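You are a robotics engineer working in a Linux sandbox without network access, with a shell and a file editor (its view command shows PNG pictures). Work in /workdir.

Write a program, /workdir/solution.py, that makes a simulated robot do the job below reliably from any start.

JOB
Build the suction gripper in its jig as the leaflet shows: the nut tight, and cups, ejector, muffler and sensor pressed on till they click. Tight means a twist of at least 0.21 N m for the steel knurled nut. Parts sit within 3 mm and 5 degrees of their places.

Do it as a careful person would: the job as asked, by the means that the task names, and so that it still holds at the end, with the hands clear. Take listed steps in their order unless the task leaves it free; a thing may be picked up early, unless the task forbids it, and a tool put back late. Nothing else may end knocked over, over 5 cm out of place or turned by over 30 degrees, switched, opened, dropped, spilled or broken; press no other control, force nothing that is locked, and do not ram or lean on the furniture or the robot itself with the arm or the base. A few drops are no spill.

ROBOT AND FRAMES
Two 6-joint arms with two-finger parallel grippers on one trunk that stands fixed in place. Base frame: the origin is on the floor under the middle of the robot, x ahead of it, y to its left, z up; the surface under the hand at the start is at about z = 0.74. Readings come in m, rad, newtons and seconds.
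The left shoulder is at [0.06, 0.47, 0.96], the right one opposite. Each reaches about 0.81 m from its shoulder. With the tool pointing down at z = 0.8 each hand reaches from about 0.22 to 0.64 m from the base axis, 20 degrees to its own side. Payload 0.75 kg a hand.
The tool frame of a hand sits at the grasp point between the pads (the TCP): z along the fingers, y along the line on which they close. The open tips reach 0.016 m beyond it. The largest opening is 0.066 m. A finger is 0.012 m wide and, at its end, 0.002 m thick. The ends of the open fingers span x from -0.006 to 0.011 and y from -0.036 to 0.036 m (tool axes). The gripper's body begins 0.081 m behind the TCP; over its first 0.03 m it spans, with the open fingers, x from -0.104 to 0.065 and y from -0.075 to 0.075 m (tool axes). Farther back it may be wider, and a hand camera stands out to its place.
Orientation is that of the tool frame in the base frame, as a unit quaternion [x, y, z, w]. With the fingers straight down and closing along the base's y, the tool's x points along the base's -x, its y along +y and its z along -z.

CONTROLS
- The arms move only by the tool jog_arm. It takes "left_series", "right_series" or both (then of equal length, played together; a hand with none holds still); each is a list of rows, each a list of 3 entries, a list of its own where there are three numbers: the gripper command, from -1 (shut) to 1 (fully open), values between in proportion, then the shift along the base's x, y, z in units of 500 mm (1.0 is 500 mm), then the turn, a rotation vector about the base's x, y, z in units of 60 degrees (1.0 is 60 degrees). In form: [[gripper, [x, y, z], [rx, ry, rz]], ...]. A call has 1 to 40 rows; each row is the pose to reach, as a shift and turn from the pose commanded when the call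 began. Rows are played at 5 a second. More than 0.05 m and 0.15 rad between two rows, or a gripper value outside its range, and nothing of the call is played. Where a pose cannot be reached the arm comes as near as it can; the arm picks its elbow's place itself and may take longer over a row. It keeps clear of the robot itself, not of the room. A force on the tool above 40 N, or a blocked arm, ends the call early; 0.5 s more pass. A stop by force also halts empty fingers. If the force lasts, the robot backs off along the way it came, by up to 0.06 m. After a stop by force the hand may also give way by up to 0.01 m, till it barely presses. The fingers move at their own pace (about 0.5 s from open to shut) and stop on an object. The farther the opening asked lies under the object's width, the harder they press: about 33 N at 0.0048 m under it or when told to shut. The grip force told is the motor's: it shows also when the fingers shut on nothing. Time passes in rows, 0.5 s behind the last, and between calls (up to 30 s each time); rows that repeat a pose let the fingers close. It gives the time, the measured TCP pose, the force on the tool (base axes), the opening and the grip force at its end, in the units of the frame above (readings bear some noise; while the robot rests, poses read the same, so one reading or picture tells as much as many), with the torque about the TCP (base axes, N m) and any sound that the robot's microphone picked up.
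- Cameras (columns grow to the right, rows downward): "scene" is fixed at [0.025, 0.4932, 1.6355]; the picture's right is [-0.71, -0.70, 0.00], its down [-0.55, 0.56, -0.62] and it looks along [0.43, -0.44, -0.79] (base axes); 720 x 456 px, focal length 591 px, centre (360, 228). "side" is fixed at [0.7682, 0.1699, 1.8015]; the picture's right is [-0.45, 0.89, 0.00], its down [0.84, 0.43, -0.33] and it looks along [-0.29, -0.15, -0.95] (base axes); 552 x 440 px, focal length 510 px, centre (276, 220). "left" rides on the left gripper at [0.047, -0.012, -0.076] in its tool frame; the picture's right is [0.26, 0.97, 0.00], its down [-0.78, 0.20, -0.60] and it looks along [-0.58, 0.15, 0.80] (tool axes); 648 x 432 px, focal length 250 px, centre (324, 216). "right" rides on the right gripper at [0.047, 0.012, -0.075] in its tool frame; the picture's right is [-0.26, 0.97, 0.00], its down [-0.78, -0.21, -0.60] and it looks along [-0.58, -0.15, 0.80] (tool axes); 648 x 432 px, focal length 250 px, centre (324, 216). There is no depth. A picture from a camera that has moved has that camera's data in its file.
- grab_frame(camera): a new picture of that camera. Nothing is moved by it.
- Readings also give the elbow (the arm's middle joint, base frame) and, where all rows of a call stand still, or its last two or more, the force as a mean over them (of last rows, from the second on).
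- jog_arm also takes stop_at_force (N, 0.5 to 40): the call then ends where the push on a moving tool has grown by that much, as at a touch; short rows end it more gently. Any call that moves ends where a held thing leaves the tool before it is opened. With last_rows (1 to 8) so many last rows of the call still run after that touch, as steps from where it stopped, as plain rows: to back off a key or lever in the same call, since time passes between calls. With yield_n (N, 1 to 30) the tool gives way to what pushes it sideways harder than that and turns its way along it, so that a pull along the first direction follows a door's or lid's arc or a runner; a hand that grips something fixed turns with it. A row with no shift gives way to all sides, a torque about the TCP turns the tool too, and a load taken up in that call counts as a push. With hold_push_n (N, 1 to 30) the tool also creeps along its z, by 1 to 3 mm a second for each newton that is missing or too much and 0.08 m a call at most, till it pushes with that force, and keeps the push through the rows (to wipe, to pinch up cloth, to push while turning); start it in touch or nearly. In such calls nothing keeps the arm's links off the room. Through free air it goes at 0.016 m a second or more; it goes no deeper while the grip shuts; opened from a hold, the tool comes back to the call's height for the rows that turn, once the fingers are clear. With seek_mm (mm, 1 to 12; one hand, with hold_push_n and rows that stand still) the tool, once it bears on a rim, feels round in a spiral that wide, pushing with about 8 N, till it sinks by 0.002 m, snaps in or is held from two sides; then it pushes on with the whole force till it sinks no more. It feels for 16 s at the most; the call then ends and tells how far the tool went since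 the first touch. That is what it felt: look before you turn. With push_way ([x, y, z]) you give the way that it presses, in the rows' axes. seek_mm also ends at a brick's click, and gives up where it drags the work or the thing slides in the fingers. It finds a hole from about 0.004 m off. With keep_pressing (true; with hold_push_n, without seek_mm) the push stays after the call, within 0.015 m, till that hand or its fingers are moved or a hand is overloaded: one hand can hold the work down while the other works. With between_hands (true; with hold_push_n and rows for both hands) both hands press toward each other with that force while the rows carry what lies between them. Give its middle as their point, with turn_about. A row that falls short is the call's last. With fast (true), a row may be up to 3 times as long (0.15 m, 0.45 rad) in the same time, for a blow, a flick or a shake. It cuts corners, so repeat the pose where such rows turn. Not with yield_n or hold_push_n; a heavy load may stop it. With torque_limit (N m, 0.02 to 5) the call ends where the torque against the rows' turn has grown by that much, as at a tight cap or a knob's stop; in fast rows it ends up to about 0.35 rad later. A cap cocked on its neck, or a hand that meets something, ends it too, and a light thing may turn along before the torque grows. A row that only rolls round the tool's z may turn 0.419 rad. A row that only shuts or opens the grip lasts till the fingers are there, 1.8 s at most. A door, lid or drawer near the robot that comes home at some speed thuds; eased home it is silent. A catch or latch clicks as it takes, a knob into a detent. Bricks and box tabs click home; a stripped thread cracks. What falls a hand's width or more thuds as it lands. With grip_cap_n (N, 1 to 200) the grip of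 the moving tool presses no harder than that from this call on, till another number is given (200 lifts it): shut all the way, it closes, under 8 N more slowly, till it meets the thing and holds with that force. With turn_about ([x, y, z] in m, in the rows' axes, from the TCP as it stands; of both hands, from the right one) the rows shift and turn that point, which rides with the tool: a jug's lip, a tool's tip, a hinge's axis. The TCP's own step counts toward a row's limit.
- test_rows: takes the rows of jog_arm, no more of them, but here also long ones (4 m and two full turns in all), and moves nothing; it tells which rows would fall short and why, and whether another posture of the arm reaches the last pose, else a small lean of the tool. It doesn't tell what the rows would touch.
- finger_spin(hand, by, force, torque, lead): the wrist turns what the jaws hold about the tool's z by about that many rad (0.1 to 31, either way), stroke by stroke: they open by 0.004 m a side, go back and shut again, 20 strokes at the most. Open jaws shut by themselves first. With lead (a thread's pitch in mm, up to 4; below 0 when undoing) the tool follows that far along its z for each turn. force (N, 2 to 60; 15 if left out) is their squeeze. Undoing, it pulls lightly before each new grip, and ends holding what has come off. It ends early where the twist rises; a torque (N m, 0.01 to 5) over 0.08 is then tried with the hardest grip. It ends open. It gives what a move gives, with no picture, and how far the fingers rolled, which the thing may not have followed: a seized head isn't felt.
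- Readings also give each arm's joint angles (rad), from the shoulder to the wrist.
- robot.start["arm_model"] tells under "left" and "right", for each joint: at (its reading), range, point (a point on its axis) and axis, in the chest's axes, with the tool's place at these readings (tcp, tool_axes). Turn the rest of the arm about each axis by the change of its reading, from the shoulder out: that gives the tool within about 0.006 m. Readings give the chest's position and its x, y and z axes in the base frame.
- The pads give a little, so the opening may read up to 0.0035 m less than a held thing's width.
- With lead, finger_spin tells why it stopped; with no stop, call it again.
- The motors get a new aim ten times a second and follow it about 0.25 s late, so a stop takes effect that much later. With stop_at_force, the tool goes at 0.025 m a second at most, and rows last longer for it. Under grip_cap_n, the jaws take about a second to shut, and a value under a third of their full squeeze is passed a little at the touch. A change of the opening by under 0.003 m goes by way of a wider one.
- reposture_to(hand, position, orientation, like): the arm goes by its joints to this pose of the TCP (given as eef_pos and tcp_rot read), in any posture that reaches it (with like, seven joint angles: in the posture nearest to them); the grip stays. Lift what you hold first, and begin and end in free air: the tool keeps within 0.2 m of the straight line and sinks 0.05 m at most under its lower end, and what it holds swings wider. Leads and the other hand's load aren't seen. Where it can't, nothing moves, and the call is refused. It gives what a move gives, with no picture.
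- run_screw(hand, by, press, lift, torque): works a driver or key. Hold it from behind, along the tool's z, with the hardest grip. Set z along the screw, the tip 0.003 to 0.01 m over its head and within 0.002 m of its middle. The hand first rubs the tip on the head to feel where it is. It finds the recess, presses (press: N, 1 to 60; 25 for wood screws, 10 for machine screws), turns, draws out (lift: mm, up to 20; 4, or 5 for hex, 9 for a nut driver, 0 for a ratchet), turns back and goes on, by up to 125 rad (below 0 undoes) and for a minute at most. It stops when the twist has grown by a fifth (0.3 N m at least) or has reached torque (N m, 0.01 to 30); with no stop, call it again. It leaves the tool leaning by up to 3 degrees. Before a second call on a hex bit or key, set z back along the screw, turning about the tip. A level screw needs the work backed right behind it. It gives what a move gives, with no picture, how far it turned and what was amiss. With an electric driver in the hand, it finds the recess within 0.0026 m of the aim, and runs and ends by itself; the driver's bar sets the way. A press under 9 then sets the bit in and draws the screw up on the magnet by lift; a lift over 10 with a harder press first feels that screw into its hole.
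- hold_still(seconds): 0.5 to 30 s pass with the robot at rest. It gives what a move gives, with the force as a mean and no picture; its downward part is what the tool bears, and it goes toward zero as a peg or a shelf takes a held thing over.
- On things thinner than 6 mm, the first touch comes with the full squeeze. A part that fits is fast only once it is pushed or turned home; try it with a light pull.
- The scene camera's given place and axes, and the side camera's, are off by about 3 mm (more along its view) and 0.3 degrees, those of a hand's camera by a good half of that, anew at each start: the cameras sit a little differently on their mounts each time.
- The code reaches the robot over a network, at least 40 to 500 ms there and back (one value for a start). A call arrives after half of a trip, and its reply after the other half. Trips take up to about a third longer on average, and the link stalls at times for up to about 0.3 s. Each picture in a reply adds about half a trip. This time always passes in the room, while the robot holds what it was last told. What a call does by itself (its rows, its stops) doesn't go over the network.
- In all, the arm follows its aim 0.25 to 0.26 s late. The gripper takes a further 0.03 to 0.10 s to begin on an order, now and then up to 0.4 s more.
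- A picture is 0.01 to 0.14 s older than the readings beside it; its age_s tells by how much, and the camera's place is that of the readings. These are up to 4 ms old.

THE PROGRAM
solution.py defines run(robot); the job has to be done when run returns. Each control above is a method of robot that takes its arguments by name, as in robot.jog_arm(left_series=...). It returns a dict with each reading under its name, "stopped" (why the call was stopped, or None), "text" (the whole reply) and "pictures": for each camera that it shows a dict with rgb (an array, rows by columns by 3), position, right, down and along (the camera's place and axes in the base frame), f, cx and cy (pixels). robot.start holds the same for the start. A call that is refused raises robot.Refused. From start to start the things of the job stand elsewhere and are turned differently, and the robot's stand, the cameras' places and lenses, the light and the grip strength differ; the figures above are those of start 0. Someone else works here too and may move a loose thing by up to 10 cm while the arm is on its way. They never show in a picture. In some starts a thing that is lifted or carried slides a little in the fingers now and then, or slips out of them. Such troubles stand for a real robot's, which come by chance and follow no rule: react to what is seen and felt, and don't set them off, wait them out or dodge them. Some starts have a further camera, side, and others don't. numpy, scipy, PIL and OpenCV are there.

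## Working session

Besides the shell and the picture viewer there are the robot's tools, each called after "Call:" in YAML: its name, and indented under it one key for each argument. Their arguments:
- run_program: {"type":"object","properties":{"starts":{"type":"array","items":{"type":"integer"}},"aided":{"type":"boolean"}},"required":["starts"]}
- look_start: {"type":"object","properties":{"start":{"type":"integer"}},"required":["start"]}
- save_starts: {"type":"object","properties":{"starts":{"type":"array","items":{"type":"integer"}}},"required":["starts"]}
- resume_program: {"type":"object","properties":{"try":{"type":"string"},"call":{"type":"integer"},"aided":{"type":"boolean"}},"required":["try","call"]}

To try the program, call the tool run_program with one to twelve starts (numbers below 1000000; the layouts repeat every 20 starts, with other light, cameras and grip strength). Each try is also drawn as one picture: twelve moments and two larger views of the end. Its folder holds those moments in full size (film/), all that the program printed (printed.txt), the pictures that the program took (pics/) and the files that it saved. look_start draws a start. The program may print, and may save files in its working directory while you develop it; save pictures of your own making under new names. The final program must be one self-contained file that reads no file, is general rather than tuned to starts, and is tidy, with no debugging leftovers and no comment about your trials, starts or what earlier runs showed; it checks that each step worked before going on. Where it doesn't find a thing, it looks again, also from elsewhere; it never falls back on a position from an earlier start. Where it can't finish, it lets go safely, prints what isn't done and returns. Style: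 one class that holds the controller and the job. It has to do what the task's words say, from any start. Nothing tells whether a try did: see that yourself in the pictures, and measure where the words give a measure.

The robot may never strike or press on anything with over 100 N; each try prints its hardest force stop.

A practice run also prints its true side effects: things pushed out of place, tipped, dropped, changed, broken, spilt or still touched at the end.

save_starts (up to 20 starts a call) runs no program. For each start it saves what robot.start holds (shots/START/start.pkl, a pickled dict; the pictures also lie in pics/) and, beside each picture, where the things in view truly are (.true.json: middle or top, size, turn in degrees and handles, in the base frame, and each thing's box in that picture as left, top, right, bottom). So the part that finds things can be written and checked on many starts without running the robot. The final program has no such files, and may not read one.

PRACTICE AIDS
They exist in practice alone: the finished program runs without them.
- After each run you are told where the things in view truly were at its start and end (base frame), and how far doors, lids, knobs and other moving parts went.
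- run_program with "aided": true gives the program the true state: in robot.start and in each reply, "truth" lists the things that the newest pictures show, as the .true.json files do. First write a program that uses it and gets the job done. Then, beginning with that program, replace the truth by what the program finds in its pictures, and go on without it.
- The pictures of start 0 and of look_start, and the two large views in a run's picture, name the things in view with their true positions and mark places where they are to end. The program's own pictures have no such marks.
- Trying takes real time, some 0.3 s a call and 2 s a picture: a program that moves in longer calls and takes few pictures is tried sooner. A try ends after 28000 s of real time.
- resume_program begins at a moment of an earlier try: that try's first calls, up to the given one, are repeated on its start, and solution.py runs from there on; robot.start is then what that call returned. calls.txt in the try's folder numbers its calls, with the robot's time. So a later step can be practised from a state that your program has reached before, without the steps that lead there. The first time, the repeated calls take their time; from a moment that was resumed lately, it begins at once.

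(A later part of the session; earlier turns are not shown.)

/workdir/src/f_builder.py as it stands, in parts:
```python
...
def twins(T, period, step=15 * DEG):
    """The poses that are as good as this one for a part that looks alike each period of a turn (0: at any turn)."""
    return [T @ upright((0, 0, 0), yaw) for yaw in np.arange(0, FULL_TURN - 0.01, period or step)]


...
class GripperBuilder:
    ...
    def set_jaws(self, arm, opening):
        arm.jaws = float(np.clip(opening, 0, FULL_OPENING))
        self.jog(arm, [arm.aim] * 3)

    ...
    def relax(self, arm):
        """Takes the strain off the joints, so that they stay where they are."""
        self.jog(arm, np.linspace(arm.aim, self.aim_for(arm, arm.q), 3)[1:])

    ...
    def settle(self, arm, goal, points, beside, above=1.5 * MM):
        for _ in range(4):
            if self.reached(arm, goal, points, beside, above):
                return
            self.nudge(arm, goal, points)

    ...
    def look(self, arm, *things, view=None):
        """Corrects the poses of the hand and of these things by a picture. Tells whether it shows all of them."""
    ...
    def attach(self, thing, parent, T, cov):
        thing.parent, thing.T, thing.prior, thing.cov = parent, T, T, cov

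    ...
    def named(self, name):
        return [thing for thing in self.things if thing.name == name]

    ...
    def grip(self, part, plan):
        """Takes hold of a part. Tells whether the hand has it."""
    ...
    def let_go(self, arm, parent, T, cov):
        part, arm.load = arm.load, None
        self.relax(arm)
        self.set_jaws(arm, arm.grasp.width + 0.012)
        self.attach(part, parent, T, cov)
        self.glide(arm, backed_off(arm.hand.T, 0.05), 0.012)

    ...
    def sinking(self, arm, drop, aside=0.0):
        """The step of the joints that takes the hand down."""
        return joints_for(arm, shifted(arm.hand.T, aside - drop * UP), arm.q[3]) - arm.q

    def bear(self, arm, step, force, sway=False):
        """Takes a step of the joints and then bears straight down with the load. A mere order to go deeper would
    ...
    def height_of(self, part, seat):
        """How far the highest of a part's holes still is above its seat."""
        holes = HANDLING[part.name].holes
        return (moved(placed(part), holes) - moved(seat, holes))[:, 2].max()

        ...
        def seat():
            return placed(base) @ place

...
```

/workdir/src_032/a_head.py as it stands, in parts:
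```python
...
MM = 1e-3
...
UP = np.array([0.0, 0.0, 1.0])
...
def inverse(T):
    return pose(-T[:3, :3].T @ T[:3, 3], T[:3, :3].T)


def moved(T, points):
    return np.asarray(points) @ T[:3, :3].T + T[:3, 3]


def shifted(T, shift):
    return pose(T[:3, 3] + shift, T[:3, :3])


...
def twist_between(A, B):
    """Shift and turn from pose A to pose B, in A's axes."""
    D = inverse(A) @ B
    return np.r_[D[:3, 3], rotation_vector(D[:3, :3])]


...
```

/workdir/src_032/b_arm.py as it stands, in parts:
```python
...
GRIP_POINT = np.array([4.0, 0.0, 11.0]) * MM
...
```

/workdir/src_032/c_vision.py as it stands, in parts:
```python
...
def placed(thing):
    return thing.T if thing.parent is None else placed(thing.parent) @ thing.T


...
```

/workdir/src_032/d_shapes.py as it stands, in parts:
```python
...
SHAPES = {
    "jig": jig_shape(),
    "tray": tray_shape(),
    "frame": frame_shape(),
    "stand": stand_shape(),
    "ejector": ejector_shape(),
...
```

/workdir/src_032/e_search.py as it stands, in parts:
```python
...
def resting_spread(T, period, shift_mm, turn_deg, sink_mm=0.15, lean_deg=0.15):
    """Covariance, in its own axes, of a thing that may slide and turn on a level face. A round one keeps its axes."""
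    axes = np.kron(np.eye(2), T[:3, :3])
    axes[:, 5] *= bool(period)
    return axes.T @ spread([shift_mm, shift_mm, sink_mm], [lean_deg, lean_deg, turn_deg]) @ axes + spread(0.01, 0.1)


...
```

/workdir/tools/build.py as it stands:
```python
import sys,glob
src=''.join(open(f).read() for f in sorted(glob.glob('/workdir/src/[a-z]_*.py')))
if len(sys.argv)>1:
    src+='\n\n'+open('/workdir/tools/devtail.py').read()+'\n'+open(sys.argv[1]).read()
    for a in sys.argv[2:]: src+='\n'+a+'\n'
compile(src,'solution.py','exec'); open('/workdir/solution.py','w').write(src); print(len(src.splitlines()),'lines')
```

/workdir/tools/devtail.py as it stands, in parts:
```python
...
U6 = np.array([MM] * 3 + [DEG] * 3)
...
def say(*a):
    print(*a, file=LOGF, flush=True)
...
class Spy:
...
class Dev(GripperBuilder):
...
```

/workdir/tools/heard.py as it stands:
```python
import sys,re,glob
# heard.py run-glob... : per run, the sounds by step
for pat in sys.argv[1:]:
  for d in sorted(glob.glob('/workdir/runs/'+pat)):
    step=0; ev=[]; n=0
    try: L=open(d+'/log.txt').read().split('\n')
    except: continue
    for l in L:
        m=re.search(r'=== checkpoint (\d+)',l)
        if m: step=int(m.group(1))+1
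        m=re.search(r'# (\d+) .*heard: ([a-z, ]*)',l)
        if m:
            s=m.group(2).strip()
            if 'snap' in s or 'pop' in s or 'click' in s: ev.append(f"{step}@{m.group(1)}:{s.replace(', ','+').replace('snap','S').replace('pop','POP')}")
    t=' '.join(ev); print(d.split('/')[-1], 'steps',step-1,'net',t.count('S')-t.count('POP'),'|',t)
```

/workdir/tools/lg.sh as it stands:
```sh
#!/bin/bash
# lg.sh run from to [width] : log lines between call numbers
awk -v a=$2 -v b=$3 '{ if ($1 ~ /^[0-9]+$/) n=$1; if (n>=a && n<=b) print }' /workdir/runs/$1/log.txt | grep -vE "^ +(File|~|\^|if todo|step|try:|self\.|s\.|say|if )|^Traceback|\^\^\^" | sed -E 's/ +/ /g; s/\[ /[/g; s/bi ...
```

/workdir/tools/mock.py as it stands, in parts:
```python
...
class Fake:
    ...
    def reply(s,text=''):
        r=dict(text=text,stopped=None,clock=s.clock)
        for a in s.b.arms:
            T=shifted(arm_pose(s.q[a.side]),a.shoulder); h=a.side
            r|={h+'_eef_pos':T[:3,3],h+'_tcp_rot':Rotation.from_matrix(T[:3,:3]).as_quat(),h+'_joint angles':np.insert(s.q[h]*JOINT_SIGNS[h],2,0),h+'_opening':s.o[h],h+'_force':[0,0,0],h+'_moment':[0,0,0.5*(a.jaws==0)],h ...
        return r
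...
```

```bash
cd /workdir; for r in 031_start107:700 031_start113:619 032_start108:621 031_start109:627 031_start19:656 032_start100:0; do R=${r%:*}; n=${r#*:}; if [ $n = 0 ]; then n=$(grep -E "heard: snap" runs/$R/log.txt | sed -n 3p | awk '{print $2}'); fi; echo "--- $R"; bash tools/lg.sh $R $((n-9)) $((n+6)) 175 | grep -vE "^ *[0-9]+ look|nudge|route"; done; cat runs/031_start107/calls.txt | sed -n 698,702p | cut -c1-300
```

```text
--- 031_start107
691 jaws 0.0 -> 13.6 force 30.9
 muffler ok [0.86] v1.0 moved [0.13 0.03 0.01 -0.03 0.02 0.] at [377.1 -1.19 740.02] 
693 glide left by [0. 0. 25.] miss [-0.53 0.15 -3.11] qerr [-0. 6. 1. -4. -4. 8.] F [-1.1, 0.0, -2.5]
694 travel left tcp [534.43 90.22 899.35] q [-0.66 0.65 1.2 -0.05 0.82 0.11] miss [3.2 1.3 1.07] t 1539.3
 ejector ok [0.79] v1.0 moved [-0.02 -0.01 0. 0. -0.01 -0.18] at [533.88 80.96 792.06] true [528.19 80.92 805.] yaw -1.0 tilt 0 d [0.31 0.06 0.44]
 muffler ok [0.9] v1.0 moved [-0.11 0.02 0.05 -0.08 0.1 0.01] at [536.62 88.43 857.17] 
696 glide left by [2.25 -6.55 -35.11] miss [-0.79 -1.8 1.82] qerr [-4. -2. -1. 2. 0. 1.] F [1.8, -1.0, -0.3]
 ejector ok [0.79] v1.0 moved [0.09 -0.09 0.01 0.01 0. -0.21] at [534. 80.89 792.07] true [528.19 80.92 805.] yaw -1.0 tilt 0 d [0.19 0.14 0.43]
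 muffler ok [0.87] v1.0 moved [-0.15 0.03 0.06 0.11 0.24 -0.] at [537.5 80.51 823.73] 
699 bear muffler 2.4 [-0.6 0.2 17.3] -> [-0.6 -0.6 8.9 0.3 0.5 -0.1] F [-1.5, 1.9, 2.9] 
 # 700 jog_arm None ['heard: snap, pop']
700 bear muffler 4.0 [-0.7 -0.7 8.9] -> [-0.9 -0.5 0.6 0.3 0.3 -0.3] F [8.0, -5.4, 7.7] CLICK
 ejector ok [0.76] v0.9 moved [-0.78 -0.12 -0.01 0.02 -0.03 0.] at [533.12 80.84 792.05] true [526.19 80.88 804.] yaw 0.0 tilt 1 d [-0.93 0.16 -0.55]
 muffler ok [0.91] v0.9 moved [0.19 0.05 -0.14 0.1 -0.02 -0.] at [539.14 81.01 805.2] 
note insert muffler left True tries 1 end [-0. 0.1 0.1] lean 0.7 call 701
703 jaws 27.0 -> 26.5 force 0.1
704 glide left by [-8.28 7.6 48.72] miss [-0.61 -0.43 -3.13] qerr [-0. 7. -4. -4. 4. 2.] F [-0.9, -0.2, -1.5]
 muffler ok [0.91] v1.0 moved [0.11 0.18 0.32 -0.07 -0.2 -0.] at [539.32 80.98 805.37] 
note release muffler True ('seen', 0.91, array([0.1, 0.2, 0.3, -0.1, -0.2, -0.]))
=== checkpoint 10 706 clock 1557.7 cpu 271 wall 2599
--- 031_start113
 muffler ok [0.8] v1.0 moved [-0.11 1.22 0.04 -0.02 0.02 -0.] at [363.59 -136.04 739.99] 
611 glide left by [0. 0. 25.] miss [-0.04 1.17 -6.19] qerr [1. 10. -0. -4. -3. 4.] F [6.5, -16.2, -3.6]
612 glide left by [0. 0. 15.] miss [0.03 0.32 -1.79] qerr [0. 3. -2. 1. 2. -1.] F [-1.4, -0.1, -8.5]
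613 travel left tcp [539.77 75.96 891.31] q [-0.66 0.56 1.44 -0.1 0.49 0.2] miss [1.62 1.14 -4.02] t 1574.0
 ejector ok [0.81] v0.9 moved [-0.68 -0.22 -0.02 0. -0.02 0.06] at [541.8 64.24 792.01] true [536.07 64.66 805.] yaw 0.0 tilt 0 d [0.26 0.33 0.49]
 muffler ok [0.86] v1.0 moved [0.03 0.01 0.01 -0.04 -0.09 0.] at [540.94 75.22 849.51] 
615 glide left by [5.97 -9.87 -27.52] miss [-0.6 -1.24 4.37] qerr [-1. -8. 2. -9. -1. 10.] F [2.2, -2.3, 0.7]
 ejector ok [0.79] v0.9 moved [-0.68 -0.28 -0.02 0. -0.02 0.05] at [541.8 64.19 792.] true [536.07 64.66 805.] yaw 0.0 tilt 0 d [0.27 0.38 0.49]
 muffler ok [0.86] v1.0 moved [-0.09 0.03 0.01 0.01 0.18 0.] at [546.49 63.63 826.42] 
618 bear muffler 2.4 [-0.9 0.5 20.1] -> [-1.1 0. 8.6 0.2 0.3 -0.] F [-3.4, 2.2, 3.7] 
 # 619 jog_arm None ['heard: snap, pop']
619 bear muffler 4.0 [-1.2 0.1 8.6] -> [-1.3 0. -0.3 0. -0.1 0.2] F [1.9, -2.8, 7.2] CLICK
 ejector ok [0.73] v0.9 moved [-1.22 0.34 -0.06 -0.01 -0.04 0.24] at [541.27 64.82 791.97] true [535.08 65.67 804.] yaw 0.0 tilt 1 d [-0.18 0.78 -0.47]
 muffler ok [0.85] v0.9 moved [0.55 -0.1 -0.04 -0.11 -0.5 -0.] at [547.17 65. 805.17] 
note insert muffler left True tries 1 end [-0.3 0.1 0.2] lean 0.2 call 620
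622 jaws 27.0 -> 26.5 force 0.1
623 glide left by [-10.35 10.4 47.8] miss [-1.01 1.16 -3.13] qerr [0. 1. 7. 0. -4. 3.] F [-1.8, 0.6, -3.0]
 muffler ok [0.92] v0.9 moved [0.42 0.22 0.09 0.17 -0.12 0.] at [547.71 64.58 805.06] 
note release muffler True ('seen', 0.92, array([0.4, 0.2, 0.1, 0.2, -0.1, 0.]))
=== checkpoint 10 625 clock 1597.0 cpu 280 wall 2681
--- 032_start108
613 jaws 0.0 -> 13.5 force 25.7
 muffler ok [0.82] v1.0 moved [0.55 -0.57 0.06 0.04 0.05 0.] at [381.41 -0.51 740.13] 
615 glide left by [0. 0. 25.] miss [0.4 -0.76 -1.4] qerr [-0. 6. -7. 2. 3. 1.] F [3.9, -4.9, -0.8]
616 travel left tcp [531.5 88.13 897.45] q [-0.66 0.64 1.22 -0.08 0.8 0.22] miss [-2.62 -0.16 -0.89] t 1549.7
 ejector ok [0.79] v1.0 moved [-0.24 0.06 -0.01 -0. -0.01 -0.1] at [535.27 80.81 792.02] true [528.95 81.78 805.] yaw -1.0 tilt 0 d [-0.32 0.81 0.48]
 muffler ok [0.89] v1.0 moved [-0.08 -0.07 0.05 0.04 0.16 -0.] at [533. 86.29 855.78] 
618 glide left by [7.07 -4.84 -33.77] miss [0.74 -0.15 0.6] qerr [1. 1. -3. -1. 1. 4.] F [0.6, -0.5, -1.4]
 ejector ok [0.78] v1.0 moved [-0.15 -0.13 -0.01 0. -0.01 -0.1] at [535.36 80.62 792.01] true [528.95 81.78 805.] yaw -1.0 tilt 0 d [-0.4 1. 0.49]
 muffler ok [0.88] v1.0 moved [-0.15 -0.02 -0.01 0.1 0.36 -0.] at [541.28 81.48 822.43] 
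620 bear muffler 2.4 [-0.6 0.6 17.4] -> [-1.5 -0.3 6.9 -0.3 0.9 -0.] F [-7.6, 5.2, 2.0] 
 # 621 jog_arm None ['heard: snap, pop']
621 bear muffler 4.0 [-1.7 -0.3 6.9] -> [-1.1 0.1 -0.5 -0.2 0.7 0.] F [11.6, -9.5, 9.3] CLICK
 ejector ok [0.76] v0.9 moved [-0.72 0.15 -0.03 -0. -0.01 0.06] at [534.8 80.92 791.99] true [528.97 82.78 804.] yaw 0.0 tilt 0 d [0.17 1.72 -0.49]
 muffler ok [0.9] v0.9 moved [0.18 0.03 -0.01 0.04 -0.15 0.] at [540.86 80.83 804.88] 
note insert muffler left True tries 1 end [-0. 0.1 -0.1] lean 0.7 call 622
624 jaws 27.0 -> 26.5 force 0.0
625 glide left by [-7.64 8.46 48.68] miss [1.95 1.79 -3.42] qerr [5. 7. -1. -2. -3. 3.] F [4.8, -2.5, -1.7]
 muffler ok [0.84] v1.0 moved [0.09 0.05 0.29 0.01 -0.11 -0.] at [540.89 80.73 805.29] 
note release muffler True ('seen', 0.84, array([0.1, 0. , 0.3, 0. , -0.1, -0.]))
=== checkpoint 10 627 clock 1569.2 cpu 310 wall 2870
--- 031_start109
619 jaws 0.0 -> 13.6 force 32.8
 muffler ok [0.83] v1.0 moved [1.34 1.51 0.1 -0.01 0.03 -0.] at [382.01 -0.29 740.12] 
621 glide left by [0. 0. 25.] miss [0.09 -0.53 -1.28] qerr [-1. 3. 0. 4. -6. -7.] F [-3.8, 4.8, -1.6]
622 travel left tcp [532.72 89.21 893.4] q [-0.68 0.62 1.3 -0.03 0.68 0.17] miss [1.43 -0.38 -4.57] t 1395.1
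 ejector ok [0.81] v0.9 moved [-0.23 -0.03 -0.01 -0. -0.01 -0.19] at [535.22 80.24 792.11] true [529.42 80.14 805.] yaw 0.0 tilt 0 d [0.2 -0.11 0.39]
 muffler ok [0.87] v1.0 moved [-0.06 0.06 0.09 0.09 -0.19 0.] at [534.92 87.09 851.37] 
624 glide left by [5.46 -5.9 -29.26] miss [0.79 -0.63 2.15] qerr [-1. -1. -5. 4. 3. 0.] F [3.5, -2.9, -0.9]
 ejector ok [0.78] v1.0 moved [-0.17 -0.11 -0.01 0. -0.01 -0.21] at [535.29 80.15 792.11] true [529.42 80.14 805.] yaw 0.0 tilt 0 d [0.14 -0.03 0.39]
 muffler ok [0.87] v1.0 moved [-0.18 -0.04 0.06 -0.02 0.23 0.] at [540.65 80.89 823.96] 
626 bear muffler 2.4 [-0.9 0.1 18.8] -> [-0.8 0.2 10.9 -0.1 0.4 0.5] F [3.3, -3.3, 5.5] 
 # 627 jog_arm None ['heard: pop']
627 bear muffler 5.0 sway [-0.9 0.2 10.9] -> [-6.9 -1. 2.6 -0.1 1.8 0.6] F [-5.4, 4.3, 3.7] CLICK
 ejector ok [0.64] v0.9 moved [-0.92 0.08 -0.02 -0.02 -0.04 0.18] at [534.54 80.34 792.11] true [527.42 80.15 805.] yaw 1.0 tilt 2 d [-1.11 -0.17 0.4]
 muffler ok [0.9] v0.9 moved [5.71 -0.07 0.63 -0.03 -10.03 -0.09] at [540.3 80.57 807.83] 
note insert muffler left True tries 1 end [-0.3 0. 2.7] lean 7.9 call 628
 # 629 jog_arm None ['heard: snap']
630 jaws 27.0 -> 27.4 force 0.0
631 glide left by [-8.8 8.47 48.49] miss [1.09 -0.08 -1.28] qerr [0. 5. -3. 3. -1. -7.] F [5.7, -3.4, -2.1]
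 muffler ok [0.89] v1.0 moved [0.04 0.31 1.52 -0.01 -0.26 -0.] at [540.77 80.52 806.64] 
note release muffler True ('seen', 0.89, array([0. , 0.3, 1.5, -0. , -0.3, -0.]))
=== checkpoint 10 633 clock 1415.8 cpu 206 wall 2349
--- 031_start19
 ejector ok [0.8] v0.9 moved [-0.28 0.04 -0.01 -0. -0.01 -0.18] at [534.6 80.24 792.07] true [528.51 80.37 805.] yaw -1.0 tilt 0 d [-0.09 0.1 0.44]
 muffler ok [0.88] v1.0 moved [0.01 -0.06 0.02 -0.1 -0.01 -0.] at [537.86 83.56 857.76] 
648 glide left by [1.71 -2.82 -35.69] miss [0.47 -0.13 4.62] qerr [0. -9. 3. 0. -2. 3.] F [-11.2, 8.2, -1.5]
 ejector ok [0.78] v1.0 moved [-0.19 0.04 -0.01 0. -0. -0.17] at [534.7 80.24 792.06] true [528.51 80.37 805.] yaw -1.0 tilt 0 d [-0.18 0.1 0.44]
 muffler ok [0.86] v1.0 moved [-0.16 -0.04 0.03 -0.07 0.24 0.] at [540.02 80.59 826.64] 
653 bear muffler 2.4 [-0.9 -0.4 17.9] -> [-1.3 -0.2 8.2 -0.1 0.3 -0.1] F [-11.7, 9.3, 1.9] 
 # 654 jog_arm None ['heard: snap']
654 bear muffler 4.0 [-1.3 -0.3 8.2] -> [-0.4 0.2 -0.1 -0.1 -0. 0.1] F [9.7, -7.1, 10.8] CLICK
 ejector ok [0.75] v0.9 moved [-0.61 0.15 -0.02 0. -0.01 -0.02] at [534.28 80.35 792.05] true [528.51 80.37 804.] yaw -1.0 tilt 0 d [0.24 0.01 -0.55]
 muffler ok [0.89] v0.9 moved [0.19 0.06 -0.07 -0.01 -0.1 0.] at [540.38 80.26 805.05] 
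note insert muffler left True tries 1 end [0.1 0. -0.] lean 0.0 call 655
 # 656 jog_arm None ['heard: pop']
657 jaws 27.0 -> 26.4 force 0.0
658 glide left by [-8.24 7.91 48.68] miss [1.23 0.93 -3.79] qerr [1. 7. -1. 4. -4. -6.] F [11.9, -9.3, 0.6]
 muffler ok [0.84] v1.0 moved [0.29 0.04 1.09 -0.06 0.02 -0.] at [540.51 80.13 806.15] 
note release muffler True ('seen', 0.84, array([0.3, 0. , 1.1, -0.1, 0. , -0.]))
=== checkpoint 10 660 clock 1689.3 cpu 346 wall 2904
661 travel left tcp [458.43 229.2 844.01] q [-0.54 0.4 1.79 -0.02 0.7 -0.01] miss [-0.28 1.07 -3.16] t 1693.7
 tray ok [0.77] v0.2 moved [0.9 0.11 -0.03 0.08 0.03 -0.01] at [445.26 304.13 739.96] 
 sleeve ok [0.84] v1.0 moved [0.07 -0.18 0. -0. -0.02 -0.] at [465.99 224.09 747.93] true [466.05 224.17 758.] yaw 14.0 tilt 0 d [0. 0.06 0.07]
--- 032_start100
 muffler ok [0.88] v1.0 moved [-0.24 -0.02 0.02 -0.03 0.01 0.] at [380.87 0.05 740.05] 
670 jaws 0.0 -> 13.5 force 33.3
 muffler ok [0.81] v1.0 moved [0.36 0.25 0.06 -0.02 0.02 0.] at [381.26 -0.13 740.11] 
672 glide left by [0. 0. 25.] miss [-0.23 -0.2 -0.88] qerr [1. 2. -2. -13. 2. 16.] F [-2.0, 2.9, -1.0]
673 travel left tcp [529.8 99.25 897.07] q [-0.66 0.62 1.29 -0.07 0.74 0.2] miss [-2.54 1.8 -0.3] t 1470.0
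 ejector ok [0.82] v1.0 moved [-0.12 0.04 -0.01 -0. -0.01 -0.18] at [535.93 88.22 792.07] true [529.49 88.16 805.] yaw -1.0 tilt 0 d [-0.44 -0.11 0.43]
 muffler ok [0.87] v1.0 moved [-0.03 -0.01 0.06 -0.06 -0.13 0.] at [531.08 96.84 856.14] 
675 glide left by [9.71 -7.88 -34.08] miss [0.44 0.15 -1.15] qerr [0. 4. -5. 4. 4. 1.] F [0.2, -0.7, -1.1]
 ejector ok [0.81] v0.9 moved [-0.14 -0.08 -0.02 0. -0.01 -0.21] at [535.91 88.1 792.06] true [529.49 88.16 805.] yaw -1.0 tilt 0 d [-0.42 0.01 0.44]
 muffler ok [0.86] v1.0 moved [-0.13 -0.05 0.01 -0.05 0.22 0.] at [540.85 89.67 820.45] 
677 bear muffler 2.4 [-1.9 0.3 15.4] -> [-0.6 -0.4 6.9 -0.1 0.7 -0.1] F [-1.1, -0.2, 2.4] 
 # 678 jog_arm None ['heard: snap']
678 bear muffler 4.0 [-0.7 -0.3 6.9] -> [-0. -0.1 0. -0.3 0.4 0.2] F [1.4, -1.8, 9.5] CLICK
 ejector ok [0.8] v0.9 moved [-0.62 0.01 -0.03 0. -0.01 -0.01] at [535.43 88.2 792.05] true [529.49 88.16 804.] yaw 0.0 tilt 0 d [0.07 -0.06 -0.55]
 muffler ok [0.86] v0.9 moved [-0.01 0.01 0.07 -0.01 -0. 0.] at [541.31 88.19 805.14] 
note insert muffler left True tries 1 end [-0.1 -0. 0.1] lean 0.6 call 679
681 jaws 27.0 -> 27.3 force 0.0
682 glide left by [-9.12 9.09 48.31] miss [-0.13 -1.32 0.87] qerr [-2. -1. -1. 2. -3. -3.] F [6.6, -4.2, 1.1]
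 muffler ok [0.92] v1.0 moved [-0.09 -0.01 0.61 0.15 -0.32 -0.] at [541.35 88.19 805.66] 
note release muffler True ('seen', 0.92, array([-0.1, -0. , 0.6, 0.1, -0.3, -0.]))
=== checkpoint 10 684 clock 1487.8 cpu 218 wall 2762
698 1545.6 s jog_arm
699 1548.2 s jog_arm
700 1550.8 s jog_arm
701 1550.8 s grab_frame
702 1552.3 s jog_arm
```

```bash
cd /workdir
cat > exp11.py <<'EOF'
import re
def job(b):
    for t in b.things: t.shape=SHAPES[t.name]
    sounds=[]; tr=Dev.take_readings
    def take_readings(s,reply):
        tr(s,reply); sounds.extend(re.findall(r'heard: ([^\n]*)',reply['text']))
    Dev.take_readings=take_readings
    gf=Spy.__getattr__
    def heard():
        h=list(sounds); sounds.clear(); return h
    def ej():
        t=[t for t in b.robot.truth if t['name'].endswith('ejector')]
        return (np.array(t[0]['centre'])*1e3, t[0]['tilt']) if t else None
    def take(part):
        parent,T,cov=part.parent,part.T,part.cov; P=placed(part)
        plan=b.plan(part,P,twins(P,part.period)); b.attach(part,None,P,resting_spread(P,part.period,1,1,1))
        ok=b.grip(part,plan); say('note grip',part.name,ok,plan.arm.side,heard(),ej()); b.seat=P
        return plan.arm,(parent,T,cov)
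    def show(tag,arm,part):
        b.look(arm,part); say('note',tag,heard(),'off',(twist_between(b.seat,placed(part))/U6).round(1)[:5],'ej',ej(),'F',b.reply[arm.side+'_force'])
    part=b.named('muffler')[0]; arm,home=take(part); show('start',arm,part)
    for lift in LIFTS:
        P=b.seat.copy()
        for _ in range(4):
            h=b.height_of(part,P)
            if h>lift*MM-0.7*MM: break
            b.bear(arm,b.sinking(arm,h-lift*MM),0)
        show(f'lift {lift}',arm,part)
        b.bear(arm,b.sinking(arm,b.height_of(part,P)),4); show('  down',arm,part)
        b.relax(arm); b.set_jaws(arm,arm.grasp.width+0.012); b.settle(arm,P@inverse(part.T),[GRIP_POINT],1*MM,1*MM); h=heard(); b.set_jaws(arm,0); show(f'  regrip {h}',arm,part)
    b.let_go(arm,*home); b.look(arm,part); say('note released',heard(),b.last,ej())
    print('done')
LIFTS=[2,3,4,4,4,4,4,4]
EOF
python3 tools/build.py exp11.py "RESUME='/workdir/runs/032_start106/cp_963.pkl'" "WALL=1500"
```

```text
2151 lines
```

Call:
resume_program:
  try: "032_start106"
  call: 963
  aided: true

```text
start 106: the program ran to its end; ended at 2104 s after 86 calls; force stops 0; side effects: none; picture: runs/034_start106/film.png
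truly, at the start (base frame, m): round tool flange middle [0.38, -0.101, 0.767], turned -61.0 degrees; orange gripper frame middle [0.615, -0.211, 0.761], turned -100.0 degrees; steel cup stem middle [0.592, 0.43, 0.779], turned -80.0 degrees; red spring sleeve middle [0.533, 0.42, 0.758], turned -80.0 degrees; steel cup stem middle [0.601, 0.376, 0.779], turned -80.0 degrees; red spring sleeve middle [0.542, 0.366, 0.758], turned -80.0 degrees; steel cup stem middle [0.611, 0.322, 0.779], turned -80.0 degrees; red spring sleeve middle [0.552, 0.312, 0.758], turned -80.0 degrees; steel cup stem middle [0.62, 0.268, 0.779], turned -80.0 degrees; red spring sleeve middle [0.561, 0.258, 0.758], turned -80.0 degrees; blue suction cup middle [0.474, 0.41, 0.764], turned -80.0 degrees; blue suction cup middle [0.483, 0.356, 0.764], turned -80.0 degrees; blue suction cup middle [0.492, 0.302, 0.764], turned -80.0 degrees; blue suction cup middle [0.502, 0.248, 0.764], turned -80.0 degrees; steel knurled nut middle [0.478, -0.178, 0.747], turned -104.0 degrees; black vacuum ejector middle [0.473, -0.259, 0.752], turned -104.0 degrees
truly, at the end (base frame, m): round tool flange middle [0.535, 0.03, 0.777], turned 0.0 degrees; orange gripper frame middle [0.534, 0.031, 0.791], turned -90.0 degrees; red spring sleeve middle [0.487, 0.12, 0.802], turned -116.0 degrees; red spring sleeve middle [0.583, 0.12, 0.802], turned -105.0 degrees; steel cup stem middle [0.504, -0.06, 0.793], turned -125.0 degrees; red spring sleeve middle [0.504, -0.059, 0.802], turned -136.0 degrees; red spring sleeve middle [0.566, -0.059, 0.802], turned -100.0 degrees; blue suction cup middle [0.487, 0.12, 0.828], turned -120.0 degrees; blue suction cup middle [0.583, 0.12, 0.828], turned -90.0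 degrees; blue suction cup middle [0.504, -0.06, 0.83], turned -135.0 degrees; blue suction cup middle [0.566, -0.06, 0.828], turned -135.0 degrees; steel knurled nut middle [0.535, 0.03, 0.799], turned 162.0 degrees; black vacuum ejector middle [0.528, 0.083, 0.804], turned -90.0 degrees; yellow vacuum sensor middle [0.535, -0.021, 0.805], turned -89.0 degrees; white exhaust muffler middle [0.54, 0.083, 0.826], turned 14.0 degrees; small black block middle [0.562, -0.4, 0.749], turned -89.0 degrees
done
calls 1049
```

```bash
cd /workdir; grep -E "note" runs/034_start106/log.txt | sed -E 's/array//g; s/ +/ /g' | cut -c1-200
```

```text
note grip muffler True left [] (([528., 83., 805.]), 0)
note start [] off [-0. -0.1 -0.2 -0.2 0.3] ej (([528., 83., 805.]), 0) F [-7.6, 6.1, -0.1]
note lift 2 [] off [ 0.4 -0.3 3. -0.4 0.4] ej (([528., 82., 808.]), 0) F [-4.2, 3.5, -6.9]
note down [] off [-0.2 -0.3 -0.7 -0.3 0.6] ej (([528., 83., 804.]), 0) F [6.2, -4.6, 7.4]
note regrip [] [] off [-0.2 -0.3 -0.5 -0.5 0.3] ej (([528., 82., 804.]), 0) F [8.1, -6.2, 0.3]
note lift 3 [] off [ 0.1 -0. 2.5 -0.4 0. ] ej (([528., 83., 807.]), 0) F [6.2, -4.4, -7.6]
note down [] off [-0.3 -0.3 -0.7 -0.4 -0.1] ej (([528., 83., 804.]), 0) F [-3.9, 3.2, 5.9]
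note regrip [] [] off [-0.3 -0.4 -0.3 -0.3 -0. ] ej (([528., 83., 805.]), 0) F [-1.5, 1.6, -0.2]
note lift 4 [] off [ 0.3 0. 3.6 -0.2 -0.1] ej (([528., 83., 809.]), 0) F [4.4, -2.9, -7.2]
note down [] off [-0.3 -0.2 -0.9 -0.4 -0. ] ej (([528., 83., 804.]), 0) F [6.3, -6.0, 9.3]
note regrip [] [] off [-0.2 -0.2 -0.6 -0.3 0.1] ej (([528., 83., 805.]), 0) F [-1.3, -0.4, -0.5]
note lift 4 [] off [ 0.4 0.2 3.9 -0.2 0.1] ej (([529., 83., 809.]), 0) F [-1.4, 1.3, -7.1]
note down [] off [-0.3 -0.1 -0.4 -0.1 0.2] ej (([528., 83., 805.]), 0) F [3.1, -1.8, 7.0]
note regrip [] [] off [-0.2 -0.4 -0.3 -0.3 0.1] ej (([528., 83., 805.]), 0) F [4.2, -3.4, -0.7]
note lift 4 [] off [ 0.3 0.2 3.2 -0.2 -0. ] ej (([528., 83., 808.]), 0) F [5.6, -3.8, -7.1]
note down [] off [-0.2 -0.1 -0.9 -0.3 -0.1] ej (([528., 83., 804.]), 0) F [3.9, -2.9, 9.4]
note regrip [] [] off [-0.1 -0.4 -0.4 -0.3 -0. ] ej (([528., 83., 805.]), 0) F [7.0, -5.2, 0.2]
note lift 4 [] off [ 0.5 0.1 4.2 -0.2 -0.1] ej (([529., 83., 809.]), 0) F [-2.7, 3.6, -7.2]
note down [] off [-0.1 -0.1 -1. -0.2 0.1] ej (([528., 83., 804.]), 0) F [5.0, -3.1, 9.2]
note regrip [] [] off [-0.2 -0.1 -0.7 -0.2 0.2] ej (([528., 83., 805.]), 0) F [1.8, -1.3, 0.1]
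note lift 4 [] off [ 0.5 0.3 4.5 -0.2 0.1] ej (([529., 83., 810.]), 0) F [-3.5, 2.9, -8.1]
note down [] off [-0.2 0.2 -1. -0.3 0.3] ej (([528., 83., 804.]), 0) F [4.4, -3.8, 9.2]
note regrip [] [] off [-0.3 -0.1 -0.6 -0.4 0.3] ej (([528., 83., 805.]), 0) F [3.8, -3.5, -0.3]
note lift 4 [] off [ 0.3 0.4 4.4 -0.3 0.2] ej (([529., 83., 810.]), 0) F [-3.0, 2.9, -6.9]
note down [] off [-0.2 0.2 -0.8 -0.4 0.3] ej (([528., 83., 804.]), 0) F [8.7, -7.0, 8.4]
note regrip [] [] off [-0.4 0. -0.6 -0.5 0.2] ej (([528., 83., 804.]), 0) F [-0.8, 1.5, 0.5]
note released [] ('seen', 0.83, ([-0.7, -0.1, -0. , 0. , -0. , 0. ])) (([528., 83., 804.]), 0)
```

```bash
cd /workdir; for k in ejector sensor muffler cup; do echo "== $k"; for d in runs/03[12]_start*; do grep -E "^[0-9]+ bear $k.*CLICK" $d/log.txt | head -1; done | sed -E 's/ +/ /g; s/\[ /[/g; s/ ?\]/]/g; s/^[0-9]+ bear [a-z]+ //' | cut -c1-110 | head -14; done; R=032_start106; n=$(grep -E "heard: snap" runs/$R/log.txt | sed -n 1p | awk '{print $2}'); bash tools/lg.sh $R $((n-6)) $((n+6)) 175 | grep -vE "^ *[0-9]+ look|nudge|route"
```

```text
== ejector
4.0 [-0.4 0.6 1.9] -> [0.1 0.5 0.2 0.2 -0.3 -0.] F [5.1, -5.1, 9.5] CLICK
4.0 [-0.6 1. 1.8] -> [-0.6 0.7 -0. -0.1 -0.4 0.4] F [10.0, -10.3, 8.6] CLICK
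4.0 [-0.3 0.4 3.6] -> [0.1 0.2 -0.3 -0.2 -0.2 0.2] F [-0.3, 0.7, 9.5] CLICK
1.2 [-1.3 1.5 6.2] -> [-0.6 1. -0.4 -0.1 -0.1 0.3] F [3.3, -2.5, 4.0] CLICK
4.0 [-0.7 0.8 3.7] -> [-0.3 0.3 0. -0.4 -0.3 -0.1] F [11.9, -11.1, 9.9] CLICK
5 [-0.6 0.6 1.] -> [0.5 0.7 0.1 0.2 -0.3 -0.5] F [9.1, -11.0, 12.0] CLICK
4.0 [-1.1 1. 2.6] -> [-0.8 0.7 -0. -0.1 -0.2 0.5] F [4.9, -3.0, 7.0] CLICK
4.0 [-1.1 0. 3.8] -> [-0.8 -0. -0.3 -0.3 -0.7 0.2] F [6.8, -6.3, 9.1] CLICK
4.0 [-0.3 0.7 2.4] -> [0.3 0.4 0. -0.2 -0.7 0.4] F [3.4, -2.6, 10.6] CLICK
4.0 [-0.8 0.4 2.4] -> [-0.6 0.4 0.3 0.3 0.1 0.2] F [-10.2, 10.8, 6.3] CLICK
4.0 [-1.1 0.6 1.5] -> [-1. 0.5 0. -0.1 -0.1 0.1] F [-2.8, 4.4, 7.1] CLICK
5 [-0.3 0.4 1.2] -> [0.6 0.5 -0.1 -0.4 -0.2 -1.] F [12.1, -12.3, 10.8] CLICK
4.0 [-0.8 0.5 1.6] -> [-0.7 0.4 -0. -0.2 -1. 0.3] F [13.6, -14.5, 10.1] CLICK
5 [-0.8 0.5 1.1] -> [-0. 0.4 -0.1 -0.2 0.1 -0.8] F [-4.5, 4.5, 8.7] CLICK
== sensor
0 [0.6 -1. 5.4] -> [1.5 -1.6 0.5 -0.1 -0.2 0.2] F [-9.7, -12.6, 7.3] CLICK
5 [-0.3 -0.4 1.1] -> [0.4 -0.4 0.1 0.3 -0.5 0.2] F [3.4, 3.3, 9.7] CLICK
0 [0.3 -0.4 6.] -> [1. -0.6 0.7 -0.1 -0.3 -0.1] F [3.0, 3.2, 8.3] CLICK
0 [0.7 -0.5 7.] -> [1.7 -0.7 0.4 -0.4 -0.6 -0.] F [-3.5, -4.2, 7.4] CLICK
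4.0 [-0.2 -0.8 1.7] -> [0.7 -0.4 0.3 -0. -0.1 -0.] F [4.1, 4.2, 9.5] CLICK
0 [0.8 -0.5 4.2] -> [1.9 -0.6 1.1 0.1 -0.3 -0.2] F [0.0, -1.3, 6.3] CLICK
0 [1.2 -0.7 5.5] -> [1.5 -1. 0.3 -0.1 -0.2 0.1] F [-6.7, -8.6, 6.7] CLICK
2.4 [-1. -1.2 11.5] -> [-0.5 -0.2 0.6 0.2 -0.3 0.] F [7.0, 7.4, 3.7] CLICK
2.4 [-0.5 -0.4 13.4] -> [-0.9 -0.4 0.8 0.3 -0.3 0.1] F [10.2, 11.7, 3.9] CLICK
0 [-0.5 -1.1 6.1] -> [1.5 -1.6 0.1 0. -0.4 -0.1] F [0.6, 2.2, 4.0] CLICK
0 [0.8 -1. 9.2] -> [1.1 -1.6 0.6 0. -0.4 0.] F [-1.6, -1.5, 9.8] CLICK
0 [-1. -0.2 6.] -> [1.1 -0.2 0.5 -0. -0.5 -0.] F [-3.9, -5.7, 7.8] CLICK
0 [1.2 0.3 6.3] -> [2.7 0.7 0.4 0.2 -0.6 0.2] F [-4.0, -6.3, 7.4] CLICK
5 [-0.5 -0.1 1.5] -> [0.7 0.4 -0.2 0.2 -0.1 0.8] F [17.6, 21.1, 12.1] CLICK
== muffler
0 [0.1 1.7 5.4] -> [2.9 1.7 1.4 0. -0.8 0.2] F [-0.6, -1.5, 7.4] CLICK
0 [0.7 -0.3 5.4] -> [1.4 -0.2 -0.2 0. -0.1 -0.] F [-2.9, -6.7, 6.9] CLICK
0 [0.5 1.1 5.4] -> [0.6 0.2 -0.3 0. -0.4 -0.2] F [-1.5, -2.6, 8.6] CLICK
0 [-1.3 1.4 5.7] -> [-1.2 1.1 -0.7 -0.2 -0.1 0.2] F [1.6, 1.9, 7.2] CLICK
0 [1. 0.3 5.1] -> [1.3 -0.1 -0.2 0. -0.4 0.] F [3.6, 3.2, 9.0] CLICK
0 [0.3 0.9 5.1] -> [0.5 1.3 -1.2 0.2 -0.1 -0.] F [0.5, 1.3, 6.3] CLICK
0 [0.7 -1.3 4.7] -> [2.1 -1. -0.6 0.1 -0.5 0.1] F [1.3, 2.7, 8.4] CLICK
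0 [1.1 0.5 5.3] -> [1.6 -0.4 -0.7 -0.2 -0.4 0.1] F [1.6, 1.1, 8.2] CLICK
0 [-0.5 0.9 7.3] -> [-0.7 1. -1.5 0.2 -0.1 0.2] F [1.2, 3.4, 5.4] CLICK
0 [0.3 1.5 5.7] -> [0.2 1.5 -0.2 0.1 -0.3 -0.1] F [1.1, 1.1, 8.1] CLICK
0 [0.1 -0.2 5.] -> [1.8 -0.3 0. -0.1 -0.4 -0.3] F [-1.4, -2.5, 7.1] CLICK
0 [0.7 -0.9 5.5] -> [1.8 -0.3 -0.4 -0.1 -0.2 0.2] F [-4.1, -4.9, 7.3] CLICK
0 [-0.6 0.6 5.5] -> [0.6 0.7 -0. 0.1 -0.4 -0.1] F [-1.9, -3.0, 6.3] CLICK
0 [-0.1 -0.1 6.4] -> [1.7 0.3 -0. -0.2 -0.4 -0.] F [-4.7, -7.4, 8.2] CLICK
== cup
4.0 [-2.1 0.3 5.6] -> [-0.7 0.1 1. 0.4 -0.2 0.7] F [9.8, 6.9, 8.7] CLICK
4.0 [-1.7 0.8 7.3] -> [-1.7 1. 1. -0.3 0. 0.3] F [9.3, 7.6, 9.4] CLICK
4.0 [-1.1 1.1 5.3] -> [0.3 1.1 0.6 0.3 -0.1 0.4] F [11.2, 8.1, 10.8] CLICK
4.0 [-1.8 0.3 7.6] -> [-1. -0.7 0.4 -0.4 -0.5 -0.] F [-1.3, -1.9, 6.7] CLICK
4.0 [-0.5 -0.8 9.5] -> [-0.3 -0.4 0.7 -0.1 -0.4 -0.3] F [-4.4, -3.8, 7.8] CLICK
4.0 [-1.4 0.7 7.5] -> [-0.7 0.7 0.5 0.1 0.1 0.] F [1.3, 0.8, 9.2] CLICK
4.0 [-1. 0.2 6.1] -> [-0.8 -0.6 0.5 -0.1 0.3 0.1] F [-1.4, -2.1, 7.5] CLICK
4.0 [-1.6 0.5 6.8] -> [-0.3 0.1 1. 0.7 -0.1 -0.] F [12.6, 10.4, 11.3] CLICK
4.0 [-3.1 0.4 4.2] -> [-1.7 0.6 -0.5 -0. 0.8 0.] F [-16.8, -13.6, 5.2] CLICK
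4.0 [-2.2 -0.1 7.] -> [0.3 -0.2 0.3 0. 0.1 -0.2] F [3.5, 1.4, 7.1] CLICK
4.0 [-0.4 0.7 6.3] -> [1. 0.1 0.4 0.1 -0.5 0.3] F [14.5, 11.0, 12.9] CLICK
4.0 [-0.4 0.5 6.] -> [1.1 0.3 -0.3 -0.2 -0.4 -0.5] F [2.4, 1.3, 9.2] CLICK
4.0 [-1.2 0.2 8.5] -> [-2.2 0.6 -0.5 0.1 0.3 0.1] F [-4.3, -1.6, 7.9] CLICK
4.0 [-2.2 0.8 5.4] -> [0.8 -0.4 0.2 -0.1 0.3 0.1] F [-2.1, -0.5, 5.9] CLICK
502 travel left tcp [525.2 79.01 866.85] q [-0.81 0.78 1.08 0.39 0.98 -0.95] miss [0.73 -0.59 0.31] t 1050.3
 frame ok [0.78] v0.5 moved [0.46 0.7 -0.04 -0.01 0.03 -0.42] at [534.76 28.31 783.96] true [534.71 29.79 791.] yaw -1.0 tilt 0 d [-0.05 1.49 -0.46]
 ejector ok [0.82] v1.0 moved [-0.05 -0.15 0.03 -0.19 -0.02 -0.14] at [526.22 78.74 837.32] true [520.01 79.88 850.] yaw 0.0 tilt 0 d [-0.21 1.06 0.19]
504 glide left by [8.46 2.25 -33.36] miss [0.35 0.65 1.45] qerr [0. -3. 0. 3. 2. -3.] F [-4.0, 5.8, -0.5]
 frame ok [0.68] v0.4 moved [0.49 0.76 -0.03 -0.06 0.02 -0.55] at [534.78 28.37 783.97] true [534.71 29.79 791.] yaw -1.0 tilt 0 d [-0.08 1.42 -0.47]
 ejector ok [0.86] v1.0 moved [0.14 0.07 -0.11 -0.07 -0.03 -0.05] at [534.93 81.88 805.62] true [529.03 82.83 818.] yaw -1.0 tilt 0 d [0.13 0.86 -0.11]
506 bear ejector 2.4 [-0.7 1.6 13.7] -> [-0.3 1.2 1. 0. 0. -0.1] F [-1.6, 2.4, 3.6] 
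 frame ok [0.67] v0.4 moved [0.52 0.57 -0.05 -0.04 -0. 0.24] at [534.82 28.18 783.95] true [534.71 29.79 791.] yaw 0.0 tilt 0 d [-0.11 1.61 -0.45]
 ejector ok [0.83] v1.0 moved [-0.24 -0.16 0.15 -0.25 0.08 0.11] at [534.66 80.8 793.26] true [529.02 81.83 806.] yaw -1.0 tilt 0 d [0.32 0.87 0.23]
 # 508 jog_arm None ['heard: snap']
508 bear ejector 5 [-0.4 0.6 1.3] -> [0.2 0.8 -0.4 -0.4 -0.1 -0.6] F [7.6, -8.4, 10.3] CLICK
note insert ejector left True tries 1 end [0.1 0.8 -0.4] lean 0.4 call 508
510 jaws 36.0 -> 36.3 force 0.1
511 glide left by [-11.26 0.25 48.71] miss [0.2 0.61 -0.63] qerr [1. -0. 3. 2. -2. -2.] F [-5.5, 7.0, -2.5]
 ejector ok [0.86] v1.0 moved [-0.16 0.35 -0.13 -0.14 -0.17 -0.46] at [534.87 80.53 791.78] true [529.02 81.83 805.] yaw -1.0 tilt 0 d [0.19 1.19 0.74]
note release ejector True ('seen', 0.86, array([-0.2, 0.3, -0.1, -0.1, -0.2, -0.5]))
=== checkpoint 8 513 clock 1066.7 cpu 153 wall 2036
514 travel left tcp [365.06 432.59 951.22] q [-0.13 -0.11 2.07 0.02 1.17 -0.11] miss [1.06 0.1 0.22] t 1072.8
```

```bash
cd /workdir; cat > exp11.py <<'EOF'
import re
def job(b):
    for t in b.things: t.shape=SHAPES[t.name]
    sounds=[]; tr=Dev.take_readings; net=[0]
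    def take_readings(s,reply):
        tr(s,reply); h=re.findall(r'heard: ([^\n]*)',reply['text']); sounds.extend(h); net[0]+=''.join(h).count('snap')-''.join(h).count('pop')
    Dev.take_readings=take_readings
    def heard():
        h=list(sounds); sounds.clear(); return h
    def ej():
        t=[t for t in b.robot.truth if t['name'].endswith('ejector')]
        return (np.array(t[0]['centre'])*1e3, t[0]['tilt'], t[0]['yaw']) if t else None
    def take(part):
        parent,T,cov=part.parent,part.T,part.cov; P=placed(part)
        plan=b.plan(part,P,twins(P,part.period)); b.attach(part,None,P,resting_spread(P,part.period,1,1,1))
        ok=b.grip(part,plan); say('note grip',part.name,ok,plan.arm.side,heard(),ej()); b.seat=P
        return plan.arm,(parent,T,cov)
    def show(tag,arm,part,look=True):
        if look: b.look(arm,part)
        say('note',tag,heard(),net[0],'off',(twist_between(b.seat,placed(part))/U6).round(1)[:5],'ej',ej(),'F',b.reply[arm.side+'_force'])
    def lift_to(arm,part,lift):
        for _ in range(4):
            h=b.height_of(part,b.seat)
            if h>lift*MM-0.7*MM: break
            b.bear(arm,b.sinking(arm,h-lift*MM),0)
    def regrip(arm,part):
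        b.relax(arm); b.set_jaws(arm,arm.grasp.width+0.012); b.settle(arm,b.seat@inverse(part.T),[GRIP_POINT],1*MM,1*MM); h=heard(); b.set_jaws(arm,0); show(f'  regrip {h}',arm,part)
    part=b.named('muffler')[0]; arm,home=take(part); show('start',arm,part)
    for lift in LIFTS:
        lift_to(arm,part,lift); show(f'lift {lift}',arm,part)
        if lift>5: b.settle(arm,shifted(b.seat,lift*MM*UP)@inverse(part.T),[moved(part.T,[0,0,-0.013])],0.8*MM,2*MM)
        for force in (3,6,9,12,16,20):
            b.bear(arm,b.sinking(arm,max(b.height_of(part,b.seat),0.5*MM)),force); show(f'  down {force}',arm,part,force==3)
            if net[0]>0: break
        regrip(arm,part)
    b.let_go(arm,*home); b.look(arm,part); say('note released',heard(),b.last,ej())
    print('done')
LIFTS=[4,6,8,11]
EOF
python3 tools/build.py exp11.py "RESUME='/workdir/runs/032_start106/cp_963.pkl'" "WALL=1500"
```

```text
2156 lines
```

Call:
resume_program:
  try: "032_start106"
  call: 963
  aided: true

```text
start 106: the program ran to its end; ended at 2119 s after 77 calls; force stops 0; side effects: ejector is still touched; picture: runs/035_start106/film.png
truly, at the start (base frame, m): round tool flange middle [0.38, -0.101, 0.767], turned -61.0 degrees; orange gripper frame middle [0.615, -0.211, 0.761], turned -100.0 degrees; steel cup stem middle [0.592, 0.43, 0.779], turned -80.0 degrees; red spring sleeve middle [0.533, 0.42, 0.758], turned -80.0 degrees; steel cup stem middle [0.601, 0.376, 0.779], turned -80.0 degrees; red spring sleeve middle [0.542, 0.366, 0.758], turned -80.0 degrees; steel cup stem middle [0.611, 0.322, 0.779], turned -80.0 degrees; red spring sleeve middle [0.552, 0.312, 0.758], turned -80.0 degrees; steel cup stem middle [0.62, 0.268, 0.779],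 turned -80.0 degrees; red spring sleeve middle [0.561, 0.258, 0.758], turned -80.0 degrees; blue suction cup middle [0.474, 0.41, 0.764], turned -80.0 degrees; blue suction cup middle [0.483, 0.356, 0.764], turned -80.0 degrees; blue suction cup middle [0.492, 0.302, 0.764], turned -80.0 degrees; blue suction cup middle [0.502, 0.248, 0.764], turned -80.0 degrees; steel knurled nut middle [0.478, -0.178, 0.747], turned -104.0 degrees; black vacuum ejector middle [0.473, -0.259, 0.752], turned -104.0 degrees
truly, at the end (base frame, m): round tool flange middle [0.535, 0.03, 0.777], turned -1.0 degrees; orange gripper frame middle [0.535, 0.031, 0.791], turned -90.0 degrees; red spring sleeve middle [0.487, 0.12, 0.802], turned -115.0 degrees; red spring sleeve middle [0.583, 0.12, 0.802], turned -105.0 degrees; steel cup stem middle [0.504, -0.06, 0.793], turned -125.0 degrees; red spring sleeve middle [0.504, -0.059, 0.802], turned -136.0 degrees; red spring sleeve middle [0.566, -0.06, 0.802], turned -101.0 degrees; blue suction cup middle [0.487, 0.12, 0.828], turned -119.0 degrees; blue suction cup middle [0.583, 0.121, 0.828], turned -89.0 degrees; blue suction cup middle [0.504, -0.06, 0.83], turned -135.0 degrees; blue suction cup middle [0.566, -0.06, 0.828], turned -135.0 degrees; steel knurled nut middle [0.535, 0.03, 0.799], turned 161.0 degrees; black vacuum ejector middle [0.529, 0.083, 0.804], turned -91.0 degrees; yellow vacuum sensor middle [0.535, -0.021, 0.805], turned -90.0 degrees; white exhaust muffler middle [0.541, 0.083, 0.826], turned 14.0 degrees; black parts board middle [0.546, 0.339, 0.748], turned -80.0 degrees
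           ~~~~~~~~~~~^^^^^^^^^^^^^^^^
  File "solution.py", line 1066, in jog
    raise LookupError(f"the {part.name} slipped out of the fingers")
LookupError: the muffler slipped out of the fingers

calls 1040
```

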